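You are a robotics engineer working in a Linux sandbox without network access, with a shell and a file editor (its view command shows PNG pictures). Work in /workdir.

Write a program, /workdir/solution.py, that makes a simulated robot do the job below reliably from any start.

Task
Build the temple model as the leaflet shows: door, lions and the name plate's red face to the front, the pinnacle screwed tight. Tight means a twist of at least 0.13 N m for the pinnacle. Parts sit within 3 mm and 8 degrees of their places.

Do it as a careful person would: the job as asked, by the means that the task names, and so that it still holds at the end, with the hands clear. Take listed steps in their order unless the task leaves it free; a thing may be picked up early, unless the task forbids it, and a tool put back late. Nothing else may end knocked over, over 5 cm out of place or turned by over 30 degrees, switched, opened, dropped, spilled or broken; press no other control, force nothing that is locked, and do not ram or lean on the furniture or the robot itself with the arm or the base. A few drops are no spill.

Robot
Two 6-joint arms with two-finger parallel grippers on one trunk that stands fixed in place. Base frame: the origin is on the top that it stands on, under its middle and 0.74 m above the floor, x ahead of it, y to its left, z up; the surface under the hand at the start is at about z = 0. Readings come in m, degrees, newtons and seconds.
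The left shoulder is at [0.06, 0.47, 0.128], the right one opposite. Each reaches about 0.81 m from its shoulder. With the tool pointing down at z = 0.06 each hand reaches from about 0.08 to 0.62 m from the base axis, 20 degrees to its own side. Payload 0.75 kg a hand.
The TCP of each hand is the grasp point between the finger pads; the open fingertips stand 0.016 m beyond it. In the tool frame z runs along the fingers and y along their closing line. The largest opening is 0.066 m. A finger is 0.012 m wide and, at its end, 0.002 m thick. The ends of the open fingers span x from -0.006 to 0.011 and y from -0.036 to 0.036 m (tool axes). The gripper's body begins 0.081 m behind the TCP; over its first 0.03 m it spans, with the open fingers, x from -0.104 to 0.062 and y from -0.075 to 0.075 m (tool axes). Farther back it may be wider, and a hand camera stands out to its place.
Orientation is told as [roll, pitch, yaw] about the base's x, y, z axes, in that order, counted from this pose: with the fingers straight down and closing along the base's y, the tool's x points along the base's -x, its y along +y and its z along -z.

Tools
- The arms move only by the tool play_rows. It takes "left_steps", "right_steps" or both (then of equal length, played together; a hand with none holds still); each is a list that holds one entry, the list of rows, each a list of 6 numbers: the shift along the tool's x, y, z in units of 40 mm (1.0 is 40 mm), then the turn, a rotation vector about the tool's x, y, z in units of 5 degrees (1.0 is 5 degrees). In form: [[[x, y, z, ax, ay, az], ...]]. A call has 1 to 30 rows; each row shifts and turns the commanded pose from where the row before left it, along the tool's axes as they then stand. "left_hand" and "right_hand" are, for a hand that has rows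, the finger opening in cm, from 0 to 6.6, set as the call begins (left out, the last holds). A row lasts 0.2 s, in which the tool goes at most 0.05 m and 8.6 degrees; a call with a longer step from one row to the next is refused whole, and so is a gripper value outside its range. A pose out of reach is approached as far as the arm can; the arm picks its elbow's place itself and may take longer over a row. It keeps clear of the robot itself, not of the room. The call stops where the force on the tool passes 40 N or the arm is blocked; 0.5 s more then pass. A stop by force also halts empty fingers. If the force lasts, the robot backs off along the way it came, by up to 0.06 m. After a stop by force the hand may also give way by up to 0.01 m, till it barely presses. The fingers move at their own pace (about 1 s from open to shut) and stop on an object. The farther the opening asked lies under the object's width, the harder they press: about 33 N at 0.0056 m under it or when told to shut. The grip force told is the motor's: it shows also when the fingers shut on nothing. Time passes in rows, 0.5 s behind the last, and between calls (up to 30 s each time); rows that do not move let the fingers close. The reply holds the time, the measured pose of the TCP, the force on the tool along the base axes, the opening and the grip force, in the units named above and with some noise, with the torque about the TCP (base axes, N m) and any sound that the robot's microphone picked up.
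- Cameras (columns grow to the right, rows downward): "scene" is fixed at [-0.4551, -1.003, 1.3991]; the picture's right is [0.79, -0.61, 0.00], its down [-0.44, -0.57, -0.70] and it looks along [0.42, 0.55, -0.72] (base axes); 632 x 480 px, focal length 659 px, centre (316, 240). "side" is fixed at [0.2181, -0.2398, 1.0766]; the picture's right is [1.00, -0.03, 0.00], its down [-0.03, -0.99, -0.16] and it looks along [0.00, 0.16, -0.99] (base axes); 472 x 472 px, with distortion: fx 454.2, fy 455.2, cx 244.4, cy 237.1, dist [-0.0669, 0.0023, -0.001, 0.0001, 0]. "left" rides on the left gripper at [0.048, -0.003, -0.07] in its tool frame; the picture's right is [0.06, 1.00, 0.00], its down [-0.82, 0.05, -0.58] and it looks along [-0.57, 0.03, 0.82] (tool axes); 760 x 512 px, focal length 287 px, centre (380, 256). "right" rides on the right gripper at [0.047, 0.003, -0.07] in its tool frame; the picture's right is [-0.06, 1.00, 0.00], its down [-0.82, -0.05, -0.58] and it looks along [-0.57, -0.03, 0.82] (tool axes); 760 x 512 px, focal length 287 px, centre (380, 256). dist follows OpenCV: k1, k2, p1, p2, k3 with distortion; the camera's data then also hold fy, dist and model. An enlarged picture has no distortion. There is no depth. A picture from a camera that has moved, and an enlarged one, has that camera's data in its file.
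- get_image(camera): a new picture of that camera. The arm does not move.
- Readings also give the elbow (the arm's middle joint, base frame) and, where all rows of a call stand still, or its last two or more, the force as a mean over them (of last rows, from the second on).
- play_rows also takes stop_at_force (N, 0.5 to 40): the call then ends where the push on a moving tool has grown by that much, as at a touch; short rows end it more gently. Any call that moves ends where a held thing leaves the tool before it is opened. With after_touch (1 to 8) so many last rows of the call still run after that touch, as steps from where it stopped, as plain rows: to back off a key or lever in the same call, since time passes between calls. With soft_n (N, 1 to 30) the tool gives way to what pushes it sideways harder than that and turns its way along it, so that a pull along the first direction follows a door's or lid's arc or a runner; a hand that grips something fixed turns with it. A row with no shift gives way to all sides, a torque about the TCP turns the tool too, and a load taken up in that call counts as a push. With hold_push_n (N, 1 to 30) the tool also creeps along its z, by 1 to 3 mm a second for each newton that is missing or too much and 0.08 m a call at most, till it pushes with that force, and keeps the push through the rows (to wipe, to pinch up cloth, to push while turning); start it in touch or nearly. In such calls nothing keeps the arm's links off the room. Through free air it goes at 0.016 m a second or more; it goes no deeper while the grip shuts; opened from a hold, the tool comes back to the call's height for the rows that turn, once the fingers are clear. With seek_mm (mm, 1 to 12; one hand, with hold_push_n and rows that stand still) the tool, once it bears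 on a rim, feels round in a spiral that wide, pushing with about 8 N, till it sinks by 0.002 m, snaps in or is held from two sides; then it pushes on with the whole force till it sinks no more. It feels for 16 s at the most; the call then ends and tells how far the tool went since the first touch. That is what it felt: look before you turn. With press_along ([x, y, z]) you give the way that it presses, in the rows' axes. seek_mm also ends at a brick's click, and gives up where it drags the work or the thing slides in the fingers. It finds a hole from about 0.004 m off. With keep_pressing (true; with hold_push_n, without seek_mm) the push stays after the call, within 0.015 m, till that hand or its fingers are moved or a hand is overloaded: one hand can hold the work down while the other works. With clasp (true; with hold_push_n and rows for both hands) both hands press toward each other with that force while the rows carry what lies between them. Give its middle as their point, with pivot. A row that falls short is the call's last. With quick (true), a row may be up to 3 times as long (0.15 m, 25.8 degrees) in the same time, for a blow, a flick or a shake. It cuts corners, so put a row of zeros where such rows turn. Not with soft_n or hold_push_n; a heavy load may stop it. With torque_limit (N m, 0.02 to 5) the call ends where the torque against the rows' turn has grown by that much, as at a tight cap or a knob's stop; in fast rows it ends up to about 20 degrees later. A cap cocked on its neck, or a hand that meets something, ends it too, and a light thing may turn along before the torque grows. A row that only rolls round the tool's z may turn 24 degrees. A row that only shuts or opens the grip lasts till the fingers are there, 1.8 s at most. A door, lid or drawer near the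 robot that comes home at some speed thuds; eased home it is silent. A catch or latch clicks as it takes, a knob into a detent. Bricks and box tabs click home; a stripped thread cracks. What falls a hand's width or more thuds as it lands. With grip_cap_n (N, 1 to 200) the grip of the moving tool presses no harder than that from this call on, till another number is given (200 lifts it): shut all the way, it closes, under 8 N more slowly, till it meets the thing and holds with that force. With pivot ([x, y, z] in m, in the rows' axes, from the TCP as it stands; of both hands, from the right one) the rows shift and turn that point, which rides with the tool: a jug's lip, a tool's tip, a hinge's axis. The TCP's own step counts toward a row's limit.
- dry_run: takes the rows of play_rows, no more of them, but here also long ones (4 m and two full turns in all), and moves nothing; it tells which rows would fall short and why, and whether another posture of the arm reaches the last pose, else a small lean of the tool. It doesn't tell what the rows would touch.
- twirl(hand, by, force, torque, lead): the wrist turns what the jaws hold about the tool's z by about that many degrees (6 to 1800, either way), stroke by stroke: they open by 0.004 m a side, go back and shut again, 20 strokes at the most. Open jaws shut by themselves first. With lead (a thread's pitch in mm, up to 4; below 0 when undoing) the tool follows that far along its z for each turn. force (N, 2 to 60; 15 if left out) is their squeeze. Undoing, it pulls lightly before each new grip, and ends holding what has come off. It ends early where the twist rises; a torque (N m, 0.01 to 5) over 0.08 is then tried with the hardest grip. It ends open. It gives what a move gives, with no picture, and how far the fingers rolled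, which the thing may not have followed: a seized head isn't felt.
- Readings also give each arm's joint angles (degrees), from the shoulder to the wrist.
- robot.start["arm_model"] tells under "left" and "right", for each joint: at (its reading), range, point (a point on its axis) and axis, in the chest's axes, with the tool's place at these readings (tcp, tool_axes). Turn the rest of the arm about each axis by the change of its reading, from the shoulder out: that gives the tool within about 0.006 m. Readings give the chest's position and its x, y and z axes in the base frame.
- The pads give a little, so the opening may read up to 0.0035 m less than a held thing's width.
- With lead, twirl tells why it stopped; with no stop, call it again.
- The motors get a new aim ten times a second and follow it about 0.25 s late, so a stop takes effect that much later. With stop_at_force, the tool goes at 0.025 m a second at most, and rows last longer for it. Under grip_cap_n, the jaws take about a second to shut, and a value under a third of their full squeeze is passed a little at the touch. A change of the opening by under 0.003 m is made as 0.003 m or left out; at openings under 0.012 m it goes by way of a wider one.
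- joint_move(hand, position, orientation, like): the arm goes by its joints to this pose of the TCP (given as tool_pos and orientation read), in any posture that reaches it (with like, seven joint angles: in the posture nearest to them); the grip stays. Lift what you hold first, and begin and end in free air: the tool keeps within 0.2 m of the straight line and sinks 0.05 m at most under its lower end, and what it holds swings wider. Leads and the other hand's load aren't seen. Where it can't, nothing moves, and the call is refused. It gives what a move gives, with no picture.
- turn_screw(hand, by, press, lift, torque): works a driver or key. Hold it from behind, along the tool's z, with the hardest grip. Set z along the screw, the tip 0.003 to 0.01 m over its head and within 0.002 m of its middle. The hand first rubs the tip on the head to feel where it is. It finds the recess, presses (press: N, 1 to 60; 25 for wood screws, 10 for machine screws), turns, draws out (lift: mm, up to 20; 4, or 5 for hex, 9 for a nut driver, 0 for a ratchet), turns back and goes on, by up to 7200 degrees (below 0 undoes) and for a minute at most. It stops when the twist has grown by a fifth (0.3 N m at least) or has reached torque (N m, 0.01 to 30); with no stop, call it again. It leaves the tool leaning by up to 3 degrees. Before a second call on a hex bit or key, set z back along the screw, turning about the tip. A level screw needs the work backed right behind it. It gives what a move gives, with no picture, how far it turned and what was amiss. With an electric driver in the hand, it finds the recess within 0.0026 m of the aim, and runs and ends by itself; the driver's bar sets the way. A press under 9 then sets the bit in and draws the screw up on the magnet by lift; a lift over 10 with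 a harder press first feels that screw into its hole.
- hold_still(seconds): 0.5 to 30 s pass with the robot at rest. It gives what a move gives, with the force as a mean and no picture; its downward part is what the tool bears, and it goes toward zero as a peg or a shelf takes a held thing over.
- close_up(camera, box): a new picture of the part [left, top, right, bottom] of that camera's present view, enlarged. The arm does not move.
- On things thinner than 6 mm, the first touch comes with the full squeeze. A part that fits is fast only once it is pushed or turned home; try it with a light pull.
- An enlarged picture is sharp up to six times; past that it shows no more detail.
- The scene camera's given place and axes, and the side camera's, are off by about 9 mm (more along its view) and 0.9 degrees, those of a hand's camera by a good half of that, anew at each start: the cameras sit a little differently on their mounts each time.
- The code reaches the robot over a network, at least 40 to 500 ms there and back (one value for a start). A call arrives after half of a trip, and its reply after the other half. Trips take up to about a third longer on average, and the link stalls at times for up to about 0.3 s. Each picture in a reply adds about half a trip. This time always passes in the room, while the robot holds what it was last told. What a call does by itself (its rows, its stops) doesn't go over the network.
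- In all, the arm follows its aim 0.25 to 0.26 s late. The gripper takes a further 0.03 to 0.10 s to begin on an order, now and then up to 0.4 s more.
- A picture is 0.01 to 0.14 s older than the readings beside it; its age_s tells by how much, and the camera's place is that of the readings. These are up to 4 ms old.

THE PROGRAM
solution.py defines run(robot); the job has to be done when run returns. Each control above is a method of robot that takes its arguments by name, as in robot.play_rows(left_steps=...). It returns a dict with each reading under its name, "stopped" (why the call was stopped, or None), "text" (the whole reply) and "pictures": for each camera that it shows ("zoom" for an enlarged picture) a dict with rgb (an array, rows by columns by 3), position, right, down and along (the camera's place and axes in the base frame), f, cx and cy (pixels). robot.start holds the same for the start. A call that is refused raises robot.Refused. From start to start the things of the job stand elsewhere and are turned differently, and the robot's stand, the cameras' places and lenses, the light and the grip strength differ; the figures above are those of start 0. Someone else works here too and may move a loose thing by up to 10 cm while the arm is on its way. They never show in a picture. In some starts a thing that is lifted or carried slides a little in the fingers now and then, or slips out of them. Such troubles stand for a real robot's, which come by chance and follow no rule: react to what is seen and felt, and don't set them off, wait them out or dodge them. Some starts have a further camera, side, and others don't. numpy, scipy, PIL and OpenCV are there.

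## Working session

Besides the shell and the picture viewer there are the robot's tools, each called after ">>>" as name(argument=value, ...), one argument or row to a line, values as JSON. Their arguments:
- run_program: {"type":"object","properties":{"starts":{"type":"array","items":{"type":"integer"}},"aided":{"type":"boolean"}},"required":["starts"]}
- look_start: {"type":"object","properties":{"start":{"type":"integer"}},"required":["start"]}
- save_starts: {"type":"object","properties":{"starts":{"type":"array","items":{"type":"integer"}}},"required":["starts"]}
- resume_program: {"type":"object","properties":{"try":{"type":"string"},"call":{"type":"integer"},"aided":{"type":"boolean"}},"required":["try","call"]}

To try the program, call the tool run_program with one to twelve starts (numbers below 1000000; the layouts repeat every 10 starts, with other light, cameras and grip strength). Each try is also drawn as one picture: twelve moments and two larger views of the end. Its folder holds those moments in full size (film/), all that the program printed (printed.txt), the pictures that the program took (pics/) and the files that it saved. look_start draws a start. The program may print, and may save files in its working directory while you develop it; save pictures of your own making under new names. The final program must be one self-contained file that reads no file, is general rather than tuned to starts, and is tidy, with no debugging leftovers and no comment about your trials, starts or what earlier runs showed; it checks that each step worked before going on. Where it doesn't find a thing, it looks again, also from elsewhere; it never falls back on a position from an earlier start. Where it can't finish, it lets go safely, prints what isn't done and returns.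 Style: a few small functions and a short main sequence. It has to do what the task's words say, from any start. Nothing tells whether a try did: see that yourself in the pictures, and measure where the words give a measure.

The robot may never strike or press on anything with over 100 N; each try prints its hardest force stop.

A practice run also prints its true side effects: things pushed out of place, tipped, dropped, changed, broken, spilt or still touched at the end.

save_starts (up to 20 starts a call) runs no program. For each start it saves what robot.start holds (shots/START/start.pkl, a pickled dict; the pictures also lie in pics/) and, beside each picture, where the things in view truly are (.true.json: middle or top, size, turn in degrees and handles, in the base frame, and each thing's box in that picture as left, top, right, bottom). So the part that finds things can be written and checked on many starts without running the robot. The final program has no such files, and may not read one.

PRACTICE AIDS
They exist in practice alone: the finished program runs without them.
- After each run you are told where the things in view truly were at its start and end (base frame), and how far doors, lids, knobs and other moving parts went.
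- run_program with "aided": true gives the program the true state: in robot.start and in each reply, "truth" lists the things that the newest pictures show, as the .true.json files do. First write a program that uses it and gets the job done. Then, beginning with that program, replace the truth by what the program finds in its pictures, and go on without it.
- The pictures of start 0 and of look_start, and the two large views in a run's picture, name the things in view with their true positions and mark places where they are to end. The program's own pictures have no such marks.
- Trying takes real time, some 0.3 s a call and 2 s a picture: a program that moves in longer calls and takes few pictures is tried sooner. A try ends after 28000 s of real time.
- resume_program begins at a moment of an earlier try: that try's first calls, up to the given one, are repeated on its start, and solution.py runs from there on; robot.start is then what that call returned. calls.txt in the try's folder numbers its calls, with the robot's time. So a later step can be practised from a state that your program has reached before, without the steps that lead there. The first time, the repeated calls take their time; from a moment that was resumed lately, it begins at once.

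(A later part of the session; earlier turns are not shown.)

View /workdir/dev/m.png

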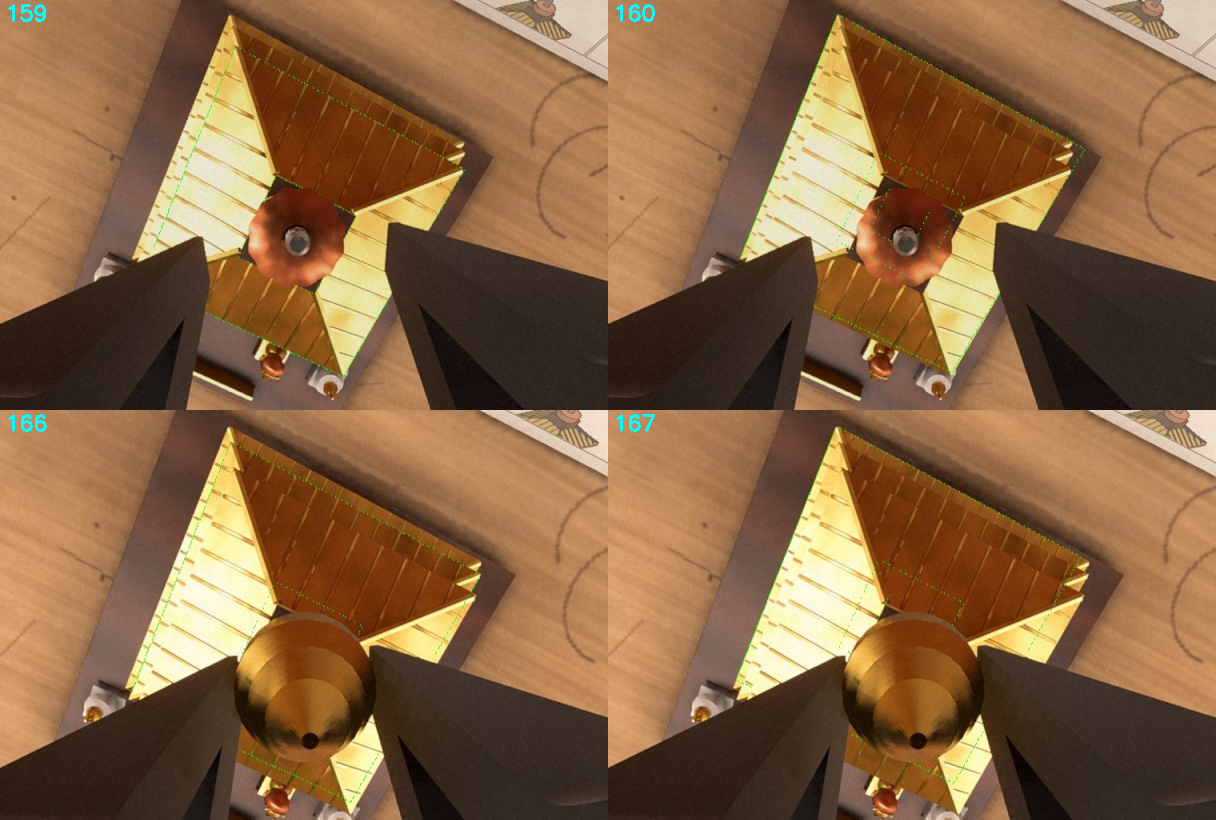

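```bash
cd /workdir/dev; cat src/k_build.py
```

```text
# ---------------------------------------------------------------- taking and setting down

ROUGH = inv(np.diag([1.3, 1.3, 1.5, 2 * DEG, 2 * DEG, 2.5 * DEG]))
FINE = inv(np.diag([0.4, 0.4, 2.5, 1.3 * DEG, 1.3 * DEG, 1 * DEG]))
ENTERED, LIGHT = 3.5, 5
SEATED = doubt((0.7, 0.7, 0.4), (0.3, 0.3, 2))


def held_pose(arm):
    return arm.tool() @ arm.load.T


def holding(arm, T):
    """The tool's pose that brings the held part to this pose."""
    return T @ inv(arm.load.T)


def look_at_load(arm, covariance):
    """Measures how the part sits in the fingers, where it may have slid and swung. Of a thin part, only an edge shows."""
    points = apply(held_pose(arm), arm.load.shape.points)
    view = arm.snap(np.vstack([points, points - 12 * UP]), 12)
    tool, shape = arm.tool(view.q), arm.load.shape
    view.blind, seen = view.blind[:1], Body(shape, tool @ arm.load.T)
    if arm.width < 5:
        match = refit([view], seen, [], doubt((0.1, 1, 0.1), (1.5, 0.1, 1.5), tool[:3, :3]), 5, 0.55)
    else:
        swings = [tool @ swung(PADS, angle * DEG) @ arm.load.T for angle in range(-35, 36, 2)]
        slides = grid(15, 1)[:, [0, 2, 1]] @ tool[:3, :3].T - 10 * UP
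        slid = Body(shape, search([view], shape, swings, slides, 1.2)[1])
        matches = refit([view], seen, [], covariance, 5, 0.55), refit([view], slid, [], in_fingers(arm, 1, 2), 3, 0.55) - 0.04
        match, seen = max(matches), (seen, slid)[np.argmax(matches)]
    if match > 0.4:
        arm.load.T = inv(tool) @ seen.T


def check_hold(arm):
    """Looks at the held part, which has to be taken anew if the pads are far from where they took it."""
    look_at_load(arm, in_fingers(arm, 1, 2))
    slip = gap(arm.load.T @ inv(arm.load.taken) @ pose(PADS), pose(PADS))
    if norm(slip[:3]) > 7 or norm(slip[3:]) > 12 * DEG or abs(arm.width - arm.load.width) > 1.2:
        raise Trouble('the %s has slid in the fingers' % arm.load.kind.name)


def in_fingers(arm, slide, swing):
    tool = arm.tool()
    return doubt((slide, 0.5, slide), (0.7, swing, 0.7), tool[:3, :3], held_pose(arm)[:3, 3] - apply(tool, PADS))


def take(scene, body, move):
    """Looks at a part from above its grasp and shuts the fingers on it; False if it wasn't as it was thought to be."""
    arm, grasp, width = move.arm, move.rock @ move.grasp, move.width
    go(scene, arm, arm.solve(backed(body.T @ grasp, standoff(body.kind) + 20)))
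    if not sight(scene, arm, body, 10, 6):
        return False
    T = body.T @ grasp
    arm.follow(arm.line(backed(T, 8)), 14, **{arm.hand + '_hand': min(width + 14, OPEN) / 10})
    arm.settle(backed(T, 8), PADS, ROUGH / 1.5)
    if body.kind is PLATE and width > 5:
        arm.follow(arm.line(lifted(T, -5)), 5, free=False)
        arm.relax()
    else:
        arm.follow(arm.line(T), 6)
        arm.settle(T, PADS, ROUGH)
    arm.grip(0)
    if abs(arm.width + 1.2 - width) > min(3.5, width / 2):
        withdraw(arm, body.kind, width + 14)
        return False
    T = inv(arm.tool()) @ body.T @ move.rock
    arm.load = Body(body.shape, flat(0, -apply(T @ move.grasp, PADS)[1]) @ T, body.kind)
    look_at_load(arm, doubt((1.5, 1.5, 0.15), (0.7, 0.7, 2)))
    arm.load.width, arm.load.taken = arm.width, arm.load.T
    return True


def pick_up(scene, body, move):
    if not take(scene, body, move):
        find_again(scene, body)
        return False
    scene.things.remove(body)
    move.arm.follow(move.arm.line(lifted(move.arm.tool(), 28)), 12)
    return True


@contextlib.contextmanager
def held_out(scene, arm, T):
    """Holds the plate out at a pose, where for a while it is one of the things that the other hand looks at."""
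    go(scene, arm, arm.solve(holding(arm, T)))
    look_at_load(arm, in_fingers(arm, 1, 2))
    view = arm.snap(apply(held_pose(arm), PLATE.shape.points), 12)
    view.blind = view.blind[:1]
    body = scene.add(PLATE, held_pose(arm), doubt(3, 2), [view])
    try:
        yield body
    finally:
        scene.things.remove(body)


def hand_over(scene, giver, goal):
    """Makes out the plate's front and top, and gives it to the other hand, which takes it by its faces."""
    with held_out(scene, giver, plan_hand_over(scene, giver, goal)[0]) as body:
        if not find_front(scene, body):
            raise Trouble("the name plate's front can't be made out")
        giver.load.T = giver.load.taken = inv(giver.tool()) @ body.T
    T, move = plan_hand_over(scene, giver, goal)
    with held_out(scene, giver, T) as body:
        if not take(scene, body, move):
            raise Trouble('the other hand has missed the name plate')
    let_go(giver)
    return move


def withdraw(arm, kind, opening):
    arm.grip(opening)
    arm.follow(arm.line(backed(arm.tool(), standoff(kind))), 12)


def let_go(arm):
    """Opens the fingers and backs off; returns where the part was left."""
    arm.relax()
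    kind, T, arm.load = arm.load.kind, held_pose(arm), None
    withdraw(arm, kind, arm.width + 11)
    return T


def set_down(scene, arm, goal):
    """Stands the held part on the table."""
    kind = arm.load.kind
    go(scene, arm, arm.solve(holding(arm, lifted(goal, 25))))
    look_at_load(arm, in_fingers(arm, 1, 2))
    arm.follow(arm.line(holding(arm, lifted(goal, -2))), 7, free=False)
    T = let_go(arm)
    scene.add(kind, flat(*T[:2, 3], 0, yaw_of(T)) if T[2, 2] > 0.7 else T)


def enter(arm, rim, lead=(0, 0, 0)):
    """One try at getting the part's leading point into its place from just above; returns where it came to rest, from the rim.

    The shoulder alone takes it past the rim, so that the other joints' friction holds the aim."""
    q, point = arm.solve(holding(arm, rim)), apply(arm.load.T, lead)
    arc = arm.chain.jacobian(q, point)[:, 1]
    sink, hover = np.eye(6)[1] / -arc[2], arm.tool(q + np.eye(6)[1] * 5.5 / arc[2])
    aside = pose(-7 * rim[:3, 0]) @ hover if arm.load.kind is STAIR else hover
    arm.follow([*arm.line(aside), arm.solve(hover)], 10)
    arm.settle(hover, point, FINE @ (np.eye(6) - np.outer(arc / arc[2] * (1, 1, 0, 1, 1, 1), np.eye(6)[2])))

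    def rest():
        return apply(held_pose(arm), lead) - apply(rim, lead)

    inside = arm.q + sink * (rest()[2] + 4)
    give = 0.008 * norm((rim[:3, 3] - arm.chain.shoulder)[:2])
    deeper = arm.solve(holding(arm, lifted(rim, -give))) - q
    arm.follow([inside, inside + 0.85 * deeper], 7, free=False)
    if -ENTERED < rest()[2] < -0.7 and arm.load.kind is not PLATE:
        arm.follow([inside + 2.2 * deeper], 7, free=False)
    return rest()


def push_in(arm, goal):
    """Enters the part and pushes it home, stirring it if it catches; returns where it entered and whether it got there."""
    rest = enter(arm, lifted(goal, arm.load.kind.goes_in))
    if rest[2] < -ENTERED:
        for x, y in [(1.2 * (arm.load.kind is STAIR), 0), (0, 2), (0, -2), (2, 0), (-2, 0)]:
            arm.follow(arm.line(holding(arm, goal @ flat(x, y, -5))), 5, free=False)
            if gap(held_pose(arm), goal)[2] < 2.4:
                return rest, True
    return rest, False


def rub(arm, goal):
    """Takes the part toward a pose with so light a grip that it slides in the fingers wherever it bears on something."""
    arm.relax()
    arm.grip(0, LIGHT)
    arm.follow(arm.line(holding(arm, goal)), 4, free=False)
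    arm.relax()


def right_plate(arm):
    """Lets go, and stands the plate up in its slot's play: the fingertips close in on its top edge without taking it."""
    T = lifted(arm.tool(), 9)
    arm.grip(12)
    arm.follow(arm.line(T), 6)
    arm.settle(T, PADS, 2 * ROUGH)
    arm.grip(4.8)


def slot_in(arm, goal):
    """Squares the plate on the base, dips one corner into the slot, draws that to the slot's end and levels the plate."""
    stand = goal @ flat(-7, 0, SLOT_DEPTH)
    arm.follow(arm.line(holding(arm, lifted(stand, 12))), 10)
    rub(arm, lifted(stand, -1.5))
    arm.grip(0)
    arm.follow(arm.line(holding(arm, lifted(stand, 9))), 7)
    look_at_load(arm, None)
    side = np.copysign(1, inv(arm.load.T)[1, 3])

    def dipped(beyond, height):
        return goal @ pose((0, side * (40 + beyond), height), rot((-side * 6 * DEG, 0, 0))) @ flat(0, -40 * side)

    rest = enter(arm, dipped(-5, SLOT_DEPTH), (0, 40 * side, 0))
    if rest[2] > -4.2:
        return rest, False
    arm.follow(arm.line(holding(arm, dipped(1.5, 1.5))), 3, free=False)
    rub(arm, goal @ flat(0, 1.5 * side, -2.5))
    right_plate(arm)
    return rest, True


def insert(scene, arm, anchor, offset):
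    """Feels for the part's place, each time where it is likeliest."""
    kind = arm.load.kind
    guesses = RANDOM.normal(size=(500, 3)) * RANDOM.choice((0.6, 1.4), (500, 1))
    axes = scene.base.T[:3, :1] if kind is PLATE else np.eye(3)[:, :2]
    guesses, odds, aim = guesses @ axes @ axes.T, np.ones(500), np.zeros(3)
    near = norm(guesses[:, None] - guesses, axis=2) < 0.7
    for _ in range(10):
        check_hold(arm)
        if kind.shape.size[0] < 60:
            sight(scene, arm, anchor, 10 if anchor is scene.base else 3)
        rest, home = (slot_in if kind is PLATE else push_in)(arm, pose(aim) @ anchor.T @ offset)
        if home or kind is PINNACLE and (rest[2] < -ENTERED or abs(arm.width - arm.load.width) > 1.2):
            return
        odds *= 1 - 0.85 * (norm((guesses - aim - rest) @ axes, axis=1) < 0.7)
        aim = guesses[(near @ odds).argmax()]
        arm.follow(arm.line(holding(arm, lifted(anchor.T @ offset, kind.goes_in + 22))), 10)
    raise Trouble("the %s won't go into its place" % kind.name)


def seat_of(scene, seat):
    """The thing that a seat lies on, and the seat in that thing's frame."""
    below = [body for body in scene.things if body.placed and body.kind.top and body.kind.turns]
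    if seat[2, 3] < TERRACE_TOP or not below:
        return scene.base, seat
    anchor = max(below, key=lambda body: body.T[2, 3])
    return anchor, inv(anchor.seat) @ seat


def next_move(scene, body, seat):
    """A part's next move, which is direct if it ends in the seat. With no seat, it is only stood out of the way."""
    kind, seated = body.kind, seat is not None and (body.upright or body.kind is PLATE)
    if seated:
        goals = scene.base.T @ turns_of(seat, range(0, 360, 360 // (kind.turns or 12)))
    else:
        tilts = np.array([0, 18, -18] + [-40] * (kind is STAIR)) * DEG
        goals = table_poses(scene, body, [swung(np.sign([tilt, 0, 0]) * kind.shape.size / 2, tilt) for tilt in tilts])
    if body.lies_flat:
        move = plan_pinch(scene, body)
    else:
        move = plan_move(scene, body, goals, seated, []) or plan_move(scene, body, goals, seated, spare_grasps(scene, body))
    if move is None:
        scene.lose(body)
        scene.decoys.append(body)
        raise Trouble("the %s can't be taken where it seems to be" % kind.name)
    return move


def carry(scene, body, seat):
    """Moves a part to its seat, or else to where it can be taken better."""
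    kind = body.kind
    if kind in FRONTS and (body.upright or kind is PLATE) and not body.lies_flat and not find_front(scene, body):
        found = find_again(scene, body)
        if kind is PLATE or norm(found.middle - body.middle) > 5:
            return
        body, seat = found, None
    move = next_move(scene, body, seat)
    if move.direct and kind in TOWER and norm(gap(body.T, move.goal)[:2]) > 130:
        go(scene, move.arm, move.arm.solve(lifted(move.goal, kind.goes_in + 22) @ move.grasp))
        sight(scene, move.arm, seat_of(scene, seat)[0], 8)
    if not pick_up(scene, body, move):
        return
    if body.lies_flat:
        move = hand_over(scene, move.arm, scene.base.T @ seat)
    if not move.direct:
        return set_down(scene, move.arm, move.goal)
    turn = round(yaw_of(inv(scene.base.T) @ move.goal) / DEG / 30) * 30
    arm, seat = move.arm, turns_of(seat, [turn])[0]
    anchor, offset = seat_of(scene, seat)
    go(scene, arm, arm.solve(holding(arm, lifted(anchor.T @ offset, kind.goes_in + 22))))
    insert(scene, arm, anchor, offset)
    let_go(arm)
    check_seat(scene, arm, scene.add(kind, anchor.T @ offset, SEATED), seat)


def is_at(body, goal, ray):
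    """Whether a part is at its goal; along the ray it is known less well. The plate is judged by its top edge."""
    if body.kind is PLATE:
        across, along, up = apply(inv(goal) @ body.T, [(0, -40, 30), (0, 40, 30)]).T
        return abs(across.mean()) < 2 and abs(along.mean()) < 4 and 26 < up.mean() < 32.3 and np.ptp(up) < 4
    miss, tilt = body.middle - apply(goal, body.shape.middle), body.T[:3, 2] @ goal[:3, :2]
    miss = (miss - 0.5 * ray * (ray @ miss)) * (0.7, 0.7, 1 if miss[2] > 0 else 0.5)
    return norm(miss) < 2.4 and norm(tilt) < max(3 * DEG, 1.7 / body.shape.reach)


def check_seat(scene, arm, body, seat):
    """Looks whether the part sits in its place, and more closely if it doesn't seem to."""
    view, body.seat = arm.snap(body.points, 12), seat
    seen = body.kind is not PLATE and measure(scene, view, body, 5, 0)
    if seen and is_at(seen, body.T, unit(seen.middle - view.T[:3, 3])):
        learn(scene, view, body, seen)
        return True
    sight(scene, arm, scene.base, 12, 3)
    goal, body = body.T, find_again(scene, body, view)
    if is_at(body, goal, 0 * UP):
        scene.move(body, goal, SEATED)
        body.seat = seat
    return body.placed


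def review(scene):
    """Looks whether the parts that a falling one may have hit are still in their seats."""
    for body in sorted([body for body in scene.things if body.placed and body.kind is not STAIR], key=lambda body: -body.T[2, 3]):
        arm = by_nearness(scene, body.middle)[0]
        covered_up = body.kind in TOWER and any(other.placed and other.T[2, 3] > body.T[2, 3] for other in scene.things)
        if not covered_up and face(scene, arm, body, 105 + body.shape.reach):
            check_seat(scene, arm, body, body.seat)


def stand_down(scene, arm):
    """Leaves the held part on a free place, upright if it can."""
    body = Body(arm.load.shape, held_pose(arm), arm.load.kind)
    poses = np.array(table_poses(scene, body, body.kind.rests[:5]))
    moves = Moves(scene, body, [(inv(arm.load.taken), arm.load.width)], lifted(poses, 3))
    moves.cost += 10 * (poses[:, None, 2, 2] < 0.9)
    moves.cost[scene.arms.index(scene.other(arm))] = np.inf
    best = moves.best()
    if best is None:
        raise Trouble('there is no room to leave the %s' % body.kind.name)
    set_down(scene, arm, poses[best[1]])


def on_rod(scene, kind, T, height):
    """Whether this is the pinnacle, on the rod or up to so high over it. Once it is on, it would lift the top storey along."""
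    miss = gap(T, scene.base.T @ STEPS[-1][1])
    return kind is PINNACLE and T[2, 2] > 0.95 and norm(miss[:2]) < 5 and miss[2] < height


def empty_hand(scene, arm):
    """Notes a part that has left the fingers as lost, and stands down one that hasn't."""
    if arm.emptied or arm.load and on_rod(scene, arm.load.kind, held_pose(arm), 35):
        scene.lost.append((arm.load.kind, held_pose(arm)[:3, 3]))
        arm.load = None
    if arm.load:
        stand_down(scene, arm)
    elif arm.width < 25:
        arm.grip(33)


def recover(scene):
    """After a mishap: empties the hands, looks whether the base has moved, for what is lost, and at what it may have hit."""
    for arm in scene.arms:
        empty_hand(scene, arm)
    arm = by_nearness(scene, scene.base.middle)[0]
    if face(scene, arm, scene.base, 210):
        sight(scene, arm, scene.base, 25, 9)
    falls = [near for _, near in scene.lost] + [body.middle for body in find_lost(scene)]
    if any(norm((near - scene.base.middle)[:2]) < 170 for near in falls):
        review(scene)


def steps_left(scene):
    filled = [body.seat[:3, 3] for body in scene.things if body.placed]
    return [(kind, seat) for kind, seat in STEPS if all(norm(seat[:3, 3] - place) > 1 for place in filled)]


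def advance(scene):
    """One move toward the first step that isn't done; other loose parts that lie on the base are taken off first."""
    kind, seat = steps_left(scene)[0]
    loose = [body for body in scene.things if body.kind.grips and not body.placed]
    part = min((body for body in loose if body.kind is kind), key=lambda body: norm(body.middle - apply(scene.base.T, seat[:3, 3])))
    strays = [body for body in loose if body is not part and body.kind is not PLATE
              and (np.abs(apply(inv(scene.base.T), body.middle)[:2]) < BASE.shape.size[:2] / 2).all()]
    if on_rod(scene, kind, part.T, 4):
        scene.move(part, scene.base.T @ seat, SEATED)
        part.seat = seat
    elif strays:
        carry(scene, strays[0], None)
    else:
        carry(scene, part, seat)


def assemble(scene):
    """Fills the seats in the leaflet's order, taking stock after each mishap, till a step has had too many tries."""
    tries, upset = collections.Counter(), False
    while steps_left(scene):
        step = len(STEPS) - len(steps_left(scene))
        tries[step] += 1
        if tries[step] > 16:
            raise Trouble("the %s can't be got into its place" % steps_left(scene)[0][0].name)
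        try:
            (recover if upset else advance)(scene)
            upset = False
        except Trouble as trouble:
            print(trouble)
            upset = True
```

```bash
cd /workdir/dev; cat src/h_search.py src/h_stray.py
```

```text
# ---------------------------------------------------------------- searching pictures for a shape

BINS = 8
HUES = {GOLD: [(-0.25, -0.1), (-0.12, -0.33), (0.03, -0.5), (0.17, -0.38), (0.2, -0.65), (0.3, -0.8), (0.2, -0.9), (0.3, -1.1),
               (0.45, -0.72), (0.48, -0.9)],
        RED: [(0.33, 0.12), (0.45, 0.02), (0.55, -0.15), (0.7, -0.12), (0.8, -0.25), (0.65, -0.3), (0.9, -0.1), (1.05, -0.1),
              (1.17, 0), (1.0, 0.1), (1.17, 0.2)],
        PALE: [(-0.17, 0.24), (-0.28, 0.38)],
        DARK: [(-0.06, 0.27), (0.07, 0.18), (0.2, 0.05)], WOOD: [(0.03, -0.13), (0.15, -0.25)],
        COPPER: [(0.2, -0.1), (0.37, -0.18), (0.53, -0.3), (0.6, -0.5), (0.6, -0.7)]}


def chroma(rgb):
    """Red and blue against green, which neither shade nor exposure changes much."""
    logs = np.log(np.asarray(rgb, np.float32) + 8)
    return logs[..., ::2] - logs[..., 1:2]


@functools.lru_cache(None)
def colour_table():
    """How like each colour, and last how like the table top, a chroma is; chromas count from the table top's."""
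    hues = np.moveaxis(np.mgrid[-60:61, -60:61], 0, -1) / 50
    bare = np.exp(-(hues ** 2).sum(-1) / 0.08 ** 2)
    near = [np.exp(-((hues[:, :, None] - HUES[colour]) ** 2).sum(-1).min(-1) / 0.15 ** 2) for colour in sorted(HUES)]
    return np.array([*(np.array(near) * (1 - bare)), bare], np.float32)


def edge_maps(rgb, slack):
    """For each direction of the normal, how much more an edge within so many pixels runs that way than any other."""
    smooth = cv2.GaussianBlur(np.asarray(rgb, np.float32), (0, 0), 0.8)
    slope = cv2.Sobel(smooth, -1, 1, 0, ksize=1) + 1j * cv2.Sobel(smooth, -1, 0, 1, ksize=1)
    double = (slope ** 2).sum(2) / (smooth.mean(2) + 60) ** 2
    clear, angle = np.abs(double) / (np.abs(double) + 0.11 ** 2), np.angle(double)
    maps = [clear * np.exp(2.5 * (np.cos(angle - 2 * np.pi * k / BINS) - 1)) for k in range(BINS)]
    maps = np.array([cv2.GaussianBlur(cv2.dilate(m, np.ones((3, 3))), (0, 0), slack / 2) for m in maps])
    return maps - 0.7 * maps.mean(0)


class Window:
    """The part of a view round some points, as maps of edges and colours; known things are blanked out."""

    def __init__(self, view, points, slack, known):
        pixels, scale = view.project(points), min(view.scale(points.mean(0)), view.f / 60)
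        self.view, self.low = view, np.clip(pixels.min(0), 0, view.size - 40).astype(int)
        high = np.clip(pixels.max(0), self.low + 40, view.size).astype(int)
        self.zoom, self.slack = np.clip(2.5 / (slack * scale), 0.1, 1), np.clip(slack * scale, 1.7, 2.5)
        self.rgb = cv2.resize(view.rgb[self.low[1]:high[1], self.low[0]:high[0]], None, fx=self.zoom, fy=self.zoom,
                              interpolation=cv2.INTER_AREA)
        free = np.ones(self.rgb.shape[:2], np.float32)
        for body in [*view.blind, *known]:
            for solid in body.shape.solids:
                corners = apply(body.T, solid.points)
                if view.local(corners)[:, 2].max() > 10:
                    cv2.fillConvexPoly(free, cv2.convexHull(np.clip(self.pixels(corners), -2e4, 2e4).astype(np.int32)), 0)
        self.free = cv2.erode(free, np.ones((3, 3)), borderValue=0)
        hue = np.clip((chroma(cv2.GaussianBlur(self.rgb, (0, 0), 0.8)) - view.arm.table) * 50 + 60.5, 0, 120).astype(int)
        self.colours = colour_table()[:, hue[..., 0], hue[..., 1]]

    def edges(self):
        return edge_maps(self.rgb, self.slack)

    def pixels(self, points):
        return (self.view.project(points) - self.low + 0.5) * self.zoom - 0.5

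    def read(self, maps, layers, points, shifts):
        """For each shift of the points, the mean of what their layers hold, and the share of them that show."""
        pixels = np.clip(self.pixels(points + shifts[:, None]) + 0.5, 0, np.array(self.free.shape[::-1]) - 1).astype(int)
        u, v = pixels[..., 0], pixels[..., 1]
        free = self.free[v, u]
        return np.array([(maps[layers, v, u] * free).sum(1), free.sum(1)]) / max(1, len(points))

    def scores(self, shape, T, shifts):
        """Edge and colour evidence for the shape at each shift from a pose."""
        eye = apply(inv(T), self.view.T[:3, 3])
        points, along = visible_edges(shape, eye, shape.reach / 10)
        points, faces = apply(T, points), visible_faces(shape, eye, 70)
        du, dv = (self.pixels(points + along @ T[:3, :3].T * 0.1) - self.pixels(points)).T
        return [self.read(self.edges, np.round(np.arctan2(du, -dv) / np.pi * BINS).astype(int) % BINS, points, shifts),
                self.read(self.colours, faces[:, 7].astype(int), apply(T, faces[:, :3]), shifts)]


def visible_faces(shape, eye, count):
    rows = shape.faces
    area = np.maximum(0, (unit(eye - rows[:, :3]) * rows[:, 3:6]).sum(1)) * rows[:, 6]
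    rows = rows[spread(len(rows)) * area.sum() < area * count]
    return rows[~shape.hides(eye, rows[:, :3])]


def grid(radius, step, axes=2):
    """Shifts that fill a disc, or a ball."""
    steps = np.arange(-int(radius / step), int(radius / step) + 1) * step
    shifts = np.array(list(itertools.product(steps, steps, steps if axes == 3 else [0])), float)
    return shifts[norm(shifts, axis=1) <= radius]


def turns_of(T, degrees):
    return [nudged(T, np.r_[0, 0, 0, UP * turn * DEG]) for turn in degrees]


def search(views, shape, poses, shifts, slack, known=()):
    """The best score of the shape in any of the poses and shifted by any of the shifts, and the pose that has it."""
    points = np.vstack([apply(T, shape.points) for T in poses])
    span = box(*zip(points.min(0) + shifts.min(0) - 4, points.max(0) + shifts.max(0) + 4)).points
    windows = [Window(view, span, slack, known) for view in views]
    sums = np.array([np.sum([window.scores(shape, T, shifts) for window in windows], axis=0) for T in poses])
    score = (sums[:, :, 0] / (sums[:, :, 1] + 0.3) * [[2], [0.5]]).sum(1)
    best, shift = np.unravel_index(score.argmax(), score.shape)
    return score.max(), pose(shifts[shift]) @ poses[best]


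def clearest(views, points, known, count):
    """The few views that show most of these points, and largest."""
    shown = [view.sees(points, [*view.blind, *known]).mean() * view.scale(points.mean(0)) ** 0.5 for view in views]
    return [views[k] for k in np.argsort(shown)[::-1][:count] if shown[k] > 0]


def likely_places(views, kind, cells, known):
    """The cells at which the views show something with the part's colours and with bare table round it, best first."""
    faces = visible_faces(kind.shape, np.array([-300, -400, 1000]), 24)
    spin = Rotation.from_rotvec(np.outer(spread(len(faces)), 2 * np.pi * UP))
    points, halo = spin.apply(faces[:, :3]), spin.apply((norm(kind.shape.size[:2]) / 2 + 6, 0, 0))[:13]
    sums = np.zeros((3, 2, len(cells)))
    for view in views:
        seen = view.sees(cells, [])
        if seen.any():
            window = Window(view, np.vstack([cells[seen], cells[seen] + 60 * UP]), 4, known)
            sums[..., seen] += [window.read(window.colours, layers, where, cells[seen])
                                for layers, where in ((faces[:, 7].astype(int), points), (-1, points), (-1, halo))]
    own, bare, around = sums[:, 0] / (sums[:, 1] + 0.3)
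    score = (own + 0.2) * np.maximum(0, around - bare) * around
    for body in known:
        score[body.shape.depth(apply(inv(body.T), cells + UP)) > -5] = 0
    while score.max() > 0.01:
        place = cells[score.argmax()]
        score[norm(cells - place, axis=1) < max(22, 0.5 * kind.shape.reach)] = 0
        yield place


# ---------------------------------------------------------------- searching for a part that may lie anyhow

EDGE_COUNT, FACE_COUNT = 48, 24


@functools.lru_cache(None)
def aspects(shape):
    """What shows from each bearing: points a little along the edges, points on them, points on faces; and the faces' colours."""
    points, colours = [], []
    for eye in shape.middle + 250 * BEARINGS:
        edges = np.hstack(visible_edges(shape, eye, shape.reach / 16))
        edges, faces = (rows[np.linspace(0, len(rows) - 1, n).astype(int)]
                        for rows, n in ((edges, EDGE_COUNT), (visible_faces(shape, eye, 70), FACE_COUNT)))
        points.append(np.vstack([edges[:, :3] + edges[:, 3:], edges[:, :3], faces[:, :3]]))
        colours.append(faces[:, 7])
    return np.array(points, np.float32), np.array(colours, int)


class Backdrop(Window):
    """A window in which the known things hide what is behind them, and in which their own edges and colours count for little."""

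    def __init__(self, view, points, slack, known):
        super().__init__(view, points, slack, ())
        v, u = np.indices(self.free.shape).reshape(2, -1)
        rays = np.c_[((np.c_[u, v] + 0.5) / self.zoom - 0.5 + self.low - view.centre) / view.f, np.ones(len(u))]
        depth, colour, drawn = np.full(len(u), 1e4), np.full(len(u), -1), np.zeros_like(self.free)
        for body in known:
            back = inv(body.T) @ view.T
            ways = unit(rays) @ back[:3, :3].T
            for solid in body.shape.solids:
                entry = solid.entry(back[:3, 3], ways)
                colour[entry < depth], depth = DARK if solid.colour is None else solid.colour, np.minimum(depth, entry)
            pixels = self.pixels(outline(view, body, known, 1 / self.zoom)[0]) + 0.5
            drawn[tuple(np.clip(pixels.astype(int)[:, ::-1], 0, np.array(drawn.shape) - 1).T)] = 1
        self.depth = (depth / norm(rays, axis=1) + 2 * slack).reshape(drawn.shape) * self.free
        self.maps = np.vstack([self.edges * (1 - 0.7 * cv2.dilate(drawn, np.ones((3, 3)))),
                               self.colours - 0.5 * self.colours[colour, v, u].reshape(drawn.shape)])
        del self.edges, self.colours

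    def rate(self, shape, poses):
        """For each pose, the edge and colour evidence and the shares of the points that show."""
        sums, (points, colours) = np.zeros((2, 2, len(poses))), aspects(shape)
        middles = poses[:, :3, :3] @ shape.middle + poses[:, :3, 3]
        inside = np.flatnonzero(self.view.sees(middles, []))
        for some in np.array_split(inside, len(inside) // 2000 + 1):
            k = (np.einsum('nij,ni->nj', poses[some, :3, :3], self.view.T[:3, 3] - middles[some]) @ BEARINGS.T).argmax(1)
            T = (inv(self.view.T) @ poses[some]).astype(np.float32)
            x, y, z = (T[:, :3, :3] @ points[k].transpose(0, 2, 1) + T[:, :3, 3:]).transpose(1, 0, 2)
            u, v = (a / np.maximum(z, 1) * np.float32(self.view.f * self.zoom) + np.float32(b)
                    for a, b in zip((x, y), (self.view.centre - self.low + 0.5) * self.zoom))
            du, dv = (a[:, :EDGE_COUNT] - a[:, EDGE_COUNT:-FACE_COUNT] for a in (u, v))
            layers = np.c_[np.round(np.arctan2(du, -dv) / np.pi * BINS).astype(int) % BINS, BINS + colours[k]]
            v, u = (np.clip(a[:, EDGE_COUNT:], 0, size - 1).astype(int) for a, size in zip((v, u), self.depth.shape))
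            shown = z[:, EDGE_COUNT:] < self.depth[v, u]
            sums[..., some] = [[a[:, part].mean(1) for a in (self.maps[layers, v, u] * shown, shown)]
                               for part in (slice(EDGE_COUNT), slice(EDGE_COUNT, None))]
        return sums


def stirred(poses, shape, shifts, turns):
    """The poses, each shifted and turned about the shape's middle at random."""
    moves = np.tile(np.eye(4), (len(poses), 1, 1))
    moves[:, :3, :3] = Rotation.from_rotvec(RANDOM.normal(size=(len(poses), 3)) * turns).as_matrix()
    poses = poses @ pose(shape.middle) @ moves @ pose(-shape.middle)
    poses[:, :3, 3] += RANDOM.normal(size=(len(poses), 3)) * shifts
    return poses


def strewn(kind, cells, count):
    """Poses in which the part may have come to lie on these cells: half in one of its rests, half anyhow."""
    rests = np.array(kind.rests)[RANDOM.integers(len(kind.rests), size=count // 2), :3, :3]
    spins = Rotation.from_rotvec(np.outer(RANDOM.uniform(0, 2 * np.pi, len(rests)), UP)).as_matrix()
    poses = np.tile(np.eye(4), (2 * len(rests), 1, 1))
    poses[:, :3, :3] = np.vstack([spins @ rests, Rotation.from_quat(RANDOM.normal(size=(len(rests), 4))).as_matrix()])
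    lowest = kind.hull.points[(poses[:, 2, :3].astype(np.float32) @ kind.hull.points.T.astype(np.float32)).argmin(1)]
    foot, middle = np.einsum('nij,nj->ni', poses[:, :3, :3], lowest), poses[:, :3, :3] @ kind.shape.middle
    foot[:len(rests), :2] = middle[:len(rests), :2]
    poses[:, :3, 3] = cells[RANDOM.integers(len(cells), size=len(poses))] - foot
    return poses


def sunk(kind, poses, known):
    """Whether, in each pose, the part would reach into the table or into a thing that stands higher than the pockets."""
    tips = kind.tips + 4 * unit(kind.shape.middle - kind.tips)
    points = (tips @ poses[:, :3, :3].transpose(0, 2, 1) + poses[:, None, :3, 3]).reshape(-1, 3) + 2.5 * UP
    inside = points[:, 2] < 0
    for body in known:
        near = np.flatnonzero((points[:, 2] > PLATE_TOP) & (norm(points - body.middle, axis=1) < body.shape.reach))
        inside[near] |= body.shape.depth(apply(inv(body.T), points[near])) > 0
    return inside.reshape(len(poses), -1).any(1)


def hunt(views, kind, poses, known):
    """The best score and pose that some of these poses lead to; the field is halved and refined round by round."""
    shape = kind.shape
    flips = [pose(shape.middle, R) @ pose(-shape.middle) for R in Rotation.create_group('D4').as_matrix()]
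    coarse = np.clip(shape.reach / 8, 2.5, 6)
    for level, slack in enumerate((coarse, coarse / 2, coarse / 3.3)):
        middles = poses[:, :3, :3] @ shape.middle + poses[:, :3, 3]
        span = box(*zip(middles.min(0) - shape.reach - 2 * slack, middles.max(0) + shape.reach + 2 * slack)).points
        tips = np.vstack([apply(T, kind.tips) for T in poses[::len(poses) // 30 + 1]])
        windows = [Backdrop(view, span, slack, known) for view in clearest(views, tips, known, 10)]

        def rate(trials):
            sums = sum((window.rate(shape, trials) for window in windows), np.zeros((2, 2, len(trials))))
            edges, colours = sums[:, 0] / (sums[:, 1] + 0.3)
            return 2 * edges + 0.5 * colours + 2 * np.minimum(0, colours - 0.2)

        score = rate(poses)
        for count in 1024 >> 3 * level + np.arange(3):
            seeds = poses[score.argsort()[::-1][:count]]
            trials = np.repeat(seeds, 8192 // count // (level + 1), axis=0)
            step = slack * RANDOM.uniform(0.2, 1.2, (len(trials), 1))
            trials = trials @ np.array(flips)[RANDOM.integers(8, size=len(trials)) * (RANDOM.random(len(trials)) < 0.25)]
            trials = np.concatenate([seeds[:, None], stirred(trials, shape, step, 1.3 * step / shape.reach).reshape(len(seeds), -1, 4, 4)], 1)
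            scores = (rate(trials.reshape(-1, 4, 4)) - 0.3 * sunk(kind, trials.reshape(-1, 4, 4), known)).reshape(len(seeds), -1)
            poses, score = trials[np.arange(len(seeds)), scores.argmax(1)], scores.max(1)
    return score.max(), poses[score.argmax()]
```

```bash
cd /workdir/dev; cat src/j_survey.py; sed -n '/^def edge_terms/,$p' src/c_vision.py
```

```text
# ---------------------------------------------------------------- surveying the table

FLOOR = np.mgrid[30:WALL:5, -650:651:5, 0:1].reshape(3, -1).T.astype(float)
BAND = ([0, 0, 380, 256], [380, 0, 760, 256])
LOOSE = [LARGE_ROOF, MIDDLE_ROOF, SMALL_ROOF, GROUND, MIDDLE, TOP, STAIR, STUPA, STUPA, BLOCK, PLATE, LION, LION, PINNACLE, RING]


def covered(arm, q, points):
    """Which points show well in the part of the picture that the fingers leave free."""
    T = arm.camera(q)
    local = apply(inv(T), points)
    across, down = (local[:, :2] / np.maximum(local[:, 2:], 1)).T
    steep = (T[2, 3] - points[:, 2]) / norm(local, axis=1) > 0.62
    return steep & (np.abs(across) < 1.15) & (down > -0.8) & (down < -0.3) & (norm(local, axis=1) * local[:, 2] < 450 ** 2)


def survey_postures(scene, arm, cells):
    """A short round of postures from which each cell is seen twice."""
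    cells = cells[RANDOM.permutation(len(cells))[:400]] + 20 * UP
    q = np.vstack([viewpoints(arm, cell, 280, 50, 60)[0] for cell in cells[:150]])
    cloud = scene.obstacles()
    q = np.array([p for p in RANDOM.permutation(q)[:500] if arm.tool(p)[0, 3] > 120 and clearance(arm, p, OPEN, cloud, enough=50) >= 50])
    cover, need, chosen = np.array([covered(arm, p, cells) for p in q]), np.ones(len(cells)), []
    while len(q) and len(chosen) < 8 and (cover @ need).max() > 0.02 * len(cells):
        best = (cover @ need).argmax()
        need = np.where(cover[best], (need == 1) * 0.4, need)
        cover[norm(q - q[best], axis=1) < 0.3] = False
        chosen.append(q[best])
    while chosen:
        yield chosen.pop(norm(np.array(chosen) - arm.q, axis=1).argmin())


def look_over(scene, cells):
    """Pictures of these cells of the table, each arm taking those on its side."""
    views = []
    for arm in sorted(scene.arms, key=lambda arm: abs(arm.tool()[1, 3])):
        own = cells[cells[:, 1] * np.sign(arm.chain.shoulder[1]) > -90]
        if len(own) > 0.3 * len(cells):
            for q in survey_postures(scene, arm, own):
                go(scene, arm, q)
                views += [arm.picture(half) for half in BAND]
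    return views


def table_chroma(views):
    samples = [view.rgb[tuple(view.project(FLOOR[::31][view.sees(FLOOR[::31], view.blind)]).astype(int).T[::-1])] for view in views]
    hues = chroma(np.vstack(samples))
    return np.median(hues[norm(hues - np.median(hues, axis=0), axis=1) < 0.1], axis=0)


def pin_down(views, kind, rests, centre, known):
    """The best score and pose of a part that rests near a place in one of these ways."""
    slack, radius = max(2, kind.shape.reach / 16), max(16, 0.35 * kind.shape.reach)
    views = clearest(views, centre + kind.shape.points * 0.6, known, 5)
    if not views:
        return 0, None
    step = 1.6 * slack / norm(kind.shape.size[:2] / 2) / DEG
    poses = [flat(*centre, yaw * DEG) @ rest for rest in rests for yaw in np.arange(0, kind.period(rest), step)]
    poses = [T for T in poses if kind is not LEAFLET or T[:3, 0] @ centre > 0]
    score, T = search(views, kind.shape, poses, grid(radius, slack), slack, known)
    for finer in (0.5,) if slack < 7 else (1, 0.5, 0.25):
        ways = (0, 90, 180, 270) if kind.grips and kind.turns == 1 and T[2, 2] > 0.99 else (0,)
        poses = turns_of(T, np.add.outer(ways, np.linspace(-2, 2, 5) * step * finer).ravel())
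        score, T = search(views, kind.shape, poses, grid(4, 0.8) * slack * finer, slack * finer, known)
    return score, T


def find(scene, views, kind):
    """The best score and pose of a part among the likely places."""
    blocks = [body for body in scene.things if body.kind is BLOCK and kind is PLATE]
    trials = [([pose(5 * UP)], block.T[:3, 3], scene.around(block)) for block in blocks]
    places = list(itertools.islice(likely_places(views, kind, FLOOR, scene.things), 6))
    ways = [kind.rests[:1]] + [kind.rests[1:]] * bool(kind.grips and kind.rests[1:])
    trials += [(rests, place, scene.things) for rests in ways for place in places]
    best = 0, None
    for trial in trials:
        best = max(best, pin_down(views, kind, *trial), key=lambda found: found[0])
        if best[0] > (1.2 if kind is LEAFLET else 0.88 if kind is PLATE else 0.97):
            break
    return best


def ledges(scene, near, radius):
    """The places round a point on which a part may lie: the table and the upward faces of things."""
    cells = [FLOOR]
    for body in scene.things:
        rows = body.shape.faces
        cells.append(apply(body.T, rows[(rows[:, 3:6] @ body.T[2, :3] > 0.7) & (spread(len(rows)) < rows[:, 6] / 25), :3]))
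    cells = np.vstack(cells)
    cells = cells[norm(cells[:, :2] - near[:2], axis=1).argsort()[:int(radius ** 2 / 7)]]
    return cells[np.max([body.shape.depth(apply(inv(body.T), cells + UP)) for body in scene.things], axis=0) < 0]


def inspect(scene, kind, T, earlier=()):
    """Looks closely and from two sides at where a part may be; if it is there, it is added to the scene."""
    guess, views = scene.add(kind, T), list(earlier)

    def liking(_, eyes):
        ways = unit(eyes - guess.middle)
        breadth = np.abs(ways @ T[:3, :3]) @ (kind.shape.size.min() / kind.shape.size)
        return sum(12 * np.maximum(0.5, ways @ unit(view.T[:3, 3] - guess.middle)) for view in views) - 15 * np.minimum(breadth, 0.7)

    try:
        for arm in np.repeat(by_nearness(scene, guess.middle), 2):
            if len(views) < len(earlier) + 2 and face(scene, arm, guess, 105 + kind.shape.reach, liking):
                views.append(arm.snap(guess.points, 28))
    finally:
        scene.things.remove(guess)
    poses = [stirred(np.tile(T, (15000, 1, 1)), kind.shape, 4, 0.25), strewn(kind, ledges(scene, guess.middle, 30), 30000)]
    score, guess.T = hunt(views, kind, np.vstack(poses), scene.things)
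    if kind in (PLATE, RING) and guess.T[2, 2] < -0.5:
        guess.T = guess.T @ swung(kind.shape.middle, np.pi)
    covariance = doubt(2, 3, lever=guess.T[:3, 3] - guess.middle)
    if score > 0.6 and score + refit(views, guess, scene.things, covariance, 10, 0.8) > 1.3:
        return scene.add(kind, guess.T, views=views)
    return None


def look_for(scene, kind, near):
    """Adds a part to the scene, looking first round a place and then ever wider."""
    decoys, scene.decoys = scene.decoys, []
    for radius in (130, 260, 2000):
        cells = FLOOR[norm(FLOOR[:, :2] - near[:2], axis=1).argsort()[:radius ** 2 // 8]]
        views = look_over(scene, cells)
        places = [(place, 40) for place in itertools.islice(likely_places(views, kind, cells, scene.things), radius // 200 + 3)]
        for place, reach in [(near, 130)] + places + [(near, 70)]:
            score, T = hunt(views, kind, strewn(kind, ledges(scene, place, reach), 750 * reach), scene.things + decoys)
            if score > 0.72:
                body = inspect(scene, kind, T)
                if body:
                    return body
                decoys.append(Body(kind.shape, T))
    raise Trouble('the %s is nowhere to be seen' % kind.name)


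def find_lost(scene):
    found = []
    while scene.lost:
        found.append(look_for(scene, *scene.lost[0]))
        del scene.lost[0]
    return found


def find_again(scene, body, *views):
    """Inspects a part that isn't as it was thought to be; what isn't there any more is noted as lost."""
    scene.lose(body)
    found = inspect(scene, body.kind, body.T, views)
    if found is None:
        raise Trouble('the %s is not where it was' % body.kind.name)
    scene.lost.pop()
    return found


def front_evidence(scene, body, turns):
    """For each turn of the part, how much its front looks like the front rather than like another side; 0 if it wasn't seen."""
    points, colour, _ = FRONTS[body.kind]
    sums = np.zeros((len(turns), 2))
    for view in body.views:
        seen = Body(body.shape, body.T)
        if not view.sees(body.middle[None], view.blind)[0] or fit([view], seen, scene.around(body), doubt(2, 1)) < 0.35:
            continue
        window = Window(view, seen.points, 0.5, ())
        for k, T in enumerate(seen.T @ turns):
            where, slant = apply(T, points), unit(view.T[:3, 3] - seen.middle) @ -T[:3, 0]
            if slant > 0.4 and view.sees(where, scene.around(body)).all():
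                sums[k] += slant * window.read(window.colours, colour, where, np.zeros((1, 3)))[:, 0]
    return (sums[:, 0] - 0.33 * sums[:, 1]) / (sums[:, 1] + 0.1)


def find_front(scene, body):
    """Turns the body in the scene so that its front is the marked side, looking at more sides; False if that doesn't get plain."""
    turns = np.array([turn for turn in FRONTS[body.kind][2] if turn[2, 2] > 0 or body.lies_flat])
    for attempt in range(6):
        evidence = front_evidence(scene, body, turns)
        best, second = (-evidence).argsort()[:2]
        if evidence[best] - evidence[second] > 0.17:
            scene.move(body, body.T @ turns[best], inv(body.prior))
            return True
        outward = -(body.T @ turns[[best, second]])[:, :3, 0]
        arm = [arm for arm in by_nearness(scene, body.middle) if not arm.load][-(attempt % 3 == 2)]
        if face(scene, arm, body, 150, lambda q, eyes: -15 * np.minimum(0.65, (unit(eyes - body.middle) @ outward.T).max(1)),
                -15 if body.lies_flat else 35):
            body.views.append(arm.snap(body.points, 20))
    return False


# ---------------------------------------------------------------- calibrating the arms on the base

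def see_fingers(scene, arm):
    """Finds the camera's place on the hand from where the fingertips show."""
    tips = Body(fingertips(arm.width), arm.tool())
    view = arm.snap(apply(tips.T, tips.shape.edges[:, :3]), 14)
    view.blind = []
    tips.T = search([view], tips.shape, [arm.tool(view.q)], grid(22, 1.5, 3), 1.5)[1]
    if fit([view], tips, [], doubt(3, 0.4, lever=tips.T[:3, 3] - view.T[:3, 3]), 2) < 0.66:
        return False
    scene.sightings.append(Sighting(view, tips, [], None))
    scene.adjust()
    return True


def see_base(scene, arm, spread):
    """Finds the base in a picture whose camera may be off by so many degrees, and learns from it."""
    base = scene.base
    view = arm.snap(base.points, 25)
    known = any(sighting.landmark for sighting in scene.sightings)
    poses = turns_of(base.T, range(-6, 7, 3) if known else range(0, 360, 6))
    T = search([view], base.shape, poses, grid(14 * spread, 5), 5)[1]
    poses = [nudged(T, np.r_[0, 0, 0, turn]) for turn in RANDOM.normal(size=(10 * spread, 3)) * spread / 2 * DEG]
    seen = Body(base.shape, search([view], base.shape, [T] + poses, grid(12, 3, 3), 3)[1])
    if refit([view], seen, [], doubt(5, 2), 12, 0.68) < 0.6:
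        return False
    if not known:
        base.T = base.expected = flat(*seen.T[:2, 3], 0, yaw_of(seen.T))
    scene.sightings.append(Sighting(view, seen, [], base))
    scene.adjust(3)
    return True


def calibrate(scene, arm):
    """Looks at the fingertips, and at the base from several very different postures."""
    postures, fingers_seen, count = [arm.q], False, 0
    for _ in range(14):
        face(scene, arm, scene.base, 210,
             lambda q, eyes: -5 * np.minimum(1.2, norm((q[:, None] - postures)[..., 3:] * (1.5, 1.5, 1), axis=2).min(1)))
        postures.append(arm.q)
        fingers_seen = fingers_seen or see_fingers(scene, arm)
        count += see_base(scene, arm, 5 if count < 2 else 2)
        if count >= 5 and fingers_seen:
            return
    raise Trouble("the %s arm's camera can't make out the base" % arm.hand)


def learn_from(scene, views, body):
    """Improves the calibration by all views that show a thing."""
    for view in views:
        view.refresh()
        seen = view.sees(body.middle[None], view.blind)[0] and measure(scene, view, body, 6, 0)
        if seen:
            learn(scene, view, body, seen)
    for view in views:
        view.refresh()


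def survey(scene):
    """Finds the base, calibrates both arms on it, and finds the leaflet and all parts."""
    views = look_over(scene, FLOOR)
    for arm in scene.arms:
        arm.table = table_chroma([view for view in views if view.arm is arm])
    for _ in range(3):
        place = next(likely_places(views, BASE, FLOOR[::3], []), None)
        if place is not None:
            break
        views += look_over(scene, FLOOR)
    else:
        raise Trouble('the base is nowhere to be seen')
    scene.base = scene.add(BASE, pose(place), doubt((30, 30, 0.05), (0.02, 0.02, 10)))
    for arm in sorted(scene.arms, key=lambda arm: abs(arm.tool()[1, 3])):
        calibrate(scene, arm)
    learn_from(scene, views, scene.base)
    for kind in [LEAFLET] + LOOSE:
        score, T = find(scene, views, kind)
        if score < 0.8 and not kind.grips:
            views += look_over(scene, FLOOR)
            score, T = find(scene, views, kind)
        if score >= 0.8:
            learn_from(scene, views * (kind in TOWER[:6]), scene.add(kind, T, views=views))
        elif kind is LEAFLET:
            raise Trouble('the leaflet is nowhere to be seen')
        elif kind.grips:
            scene.lost.append((kind, (scene.base.T if T is None else T)[:3, 3]))
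    scene.unseen = []
    find_lost(scene)
def edge_terms(view, body, screens, reach_mm):
    """Normal equations for the body's twist from one view, and for each edge point whether it was found."""
    scale = view.scale(body.middle)
    points, pixels, normals = outline(view, body, screens, np.clip(body.shape.reach * scale / 40, 3, 7))
    if len(points) < 5:
        return np.zeros((6, 6)), np.zeros(6), np.zeros(0)
    reach = max(2.0, reach_mm * scale)
    offsets, clear = edge_offsets(view, pixels, normals, reach)
    local = view.local(points)
    pull = np.c_[normals, -(normals * local[:, :2]).sum(1) / local[:, 2]] * (view.f / local[:, 2:]) @ view.T[:3, :3].T
    J = np.c_[pull, np.cross(points - body.T[:3, 3], pull)]
    weight = clear / (1 + (offsets / (0.3 * reach)) ** 2) ** 2 / np.hypot(0.8, 0.2 * scale) ** 2 * min(1, 45 / len(points))
    return J.T @ (J * weight[:, None]), J.T @ (offsets * weight), clear * (np.abs(offsets) < max(1.0, 0.3 * scale))


def fit(views, body, screens, covariance, reach=2.5):
    """Moves the body till its edges lie on the pictures' edges; returns the share of them that were found."""
    first, prior = body.T, inv(covariance)
    for distance in np.geomspace(reach, 0.55, 5 + int(1.5 * reach)):
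        H, g, found = zip(*[edge_terms(view, body, screens, distance) for view in views])
        H, g, found = sum(H), sum(g), np.concatenate(found)
        body.T = nudged(body.T, 1.25 * np.linalg.solve(H + prior, g + prior @ gap(first, body.T)))
    return found.sum() / (len(found) + 8)


def refit(views, body, screens, covariance, tries, good=0.62):
    """Fits, and again from poses round the best so far, till one matches well."""
    best = fit(views, body, screens, covariance)
    for twist in RANDOM.multivariate_normal(np.zeros(6), covariance / 2, tries):
        if best > good:
            break
        trial = Body(body.shape, nudged(body.T, twist))
        match = fit(views, trial, screens, covariance, 4)
        if match > best + 0.03:
            best, body.T = match, trial.T
    return best
```

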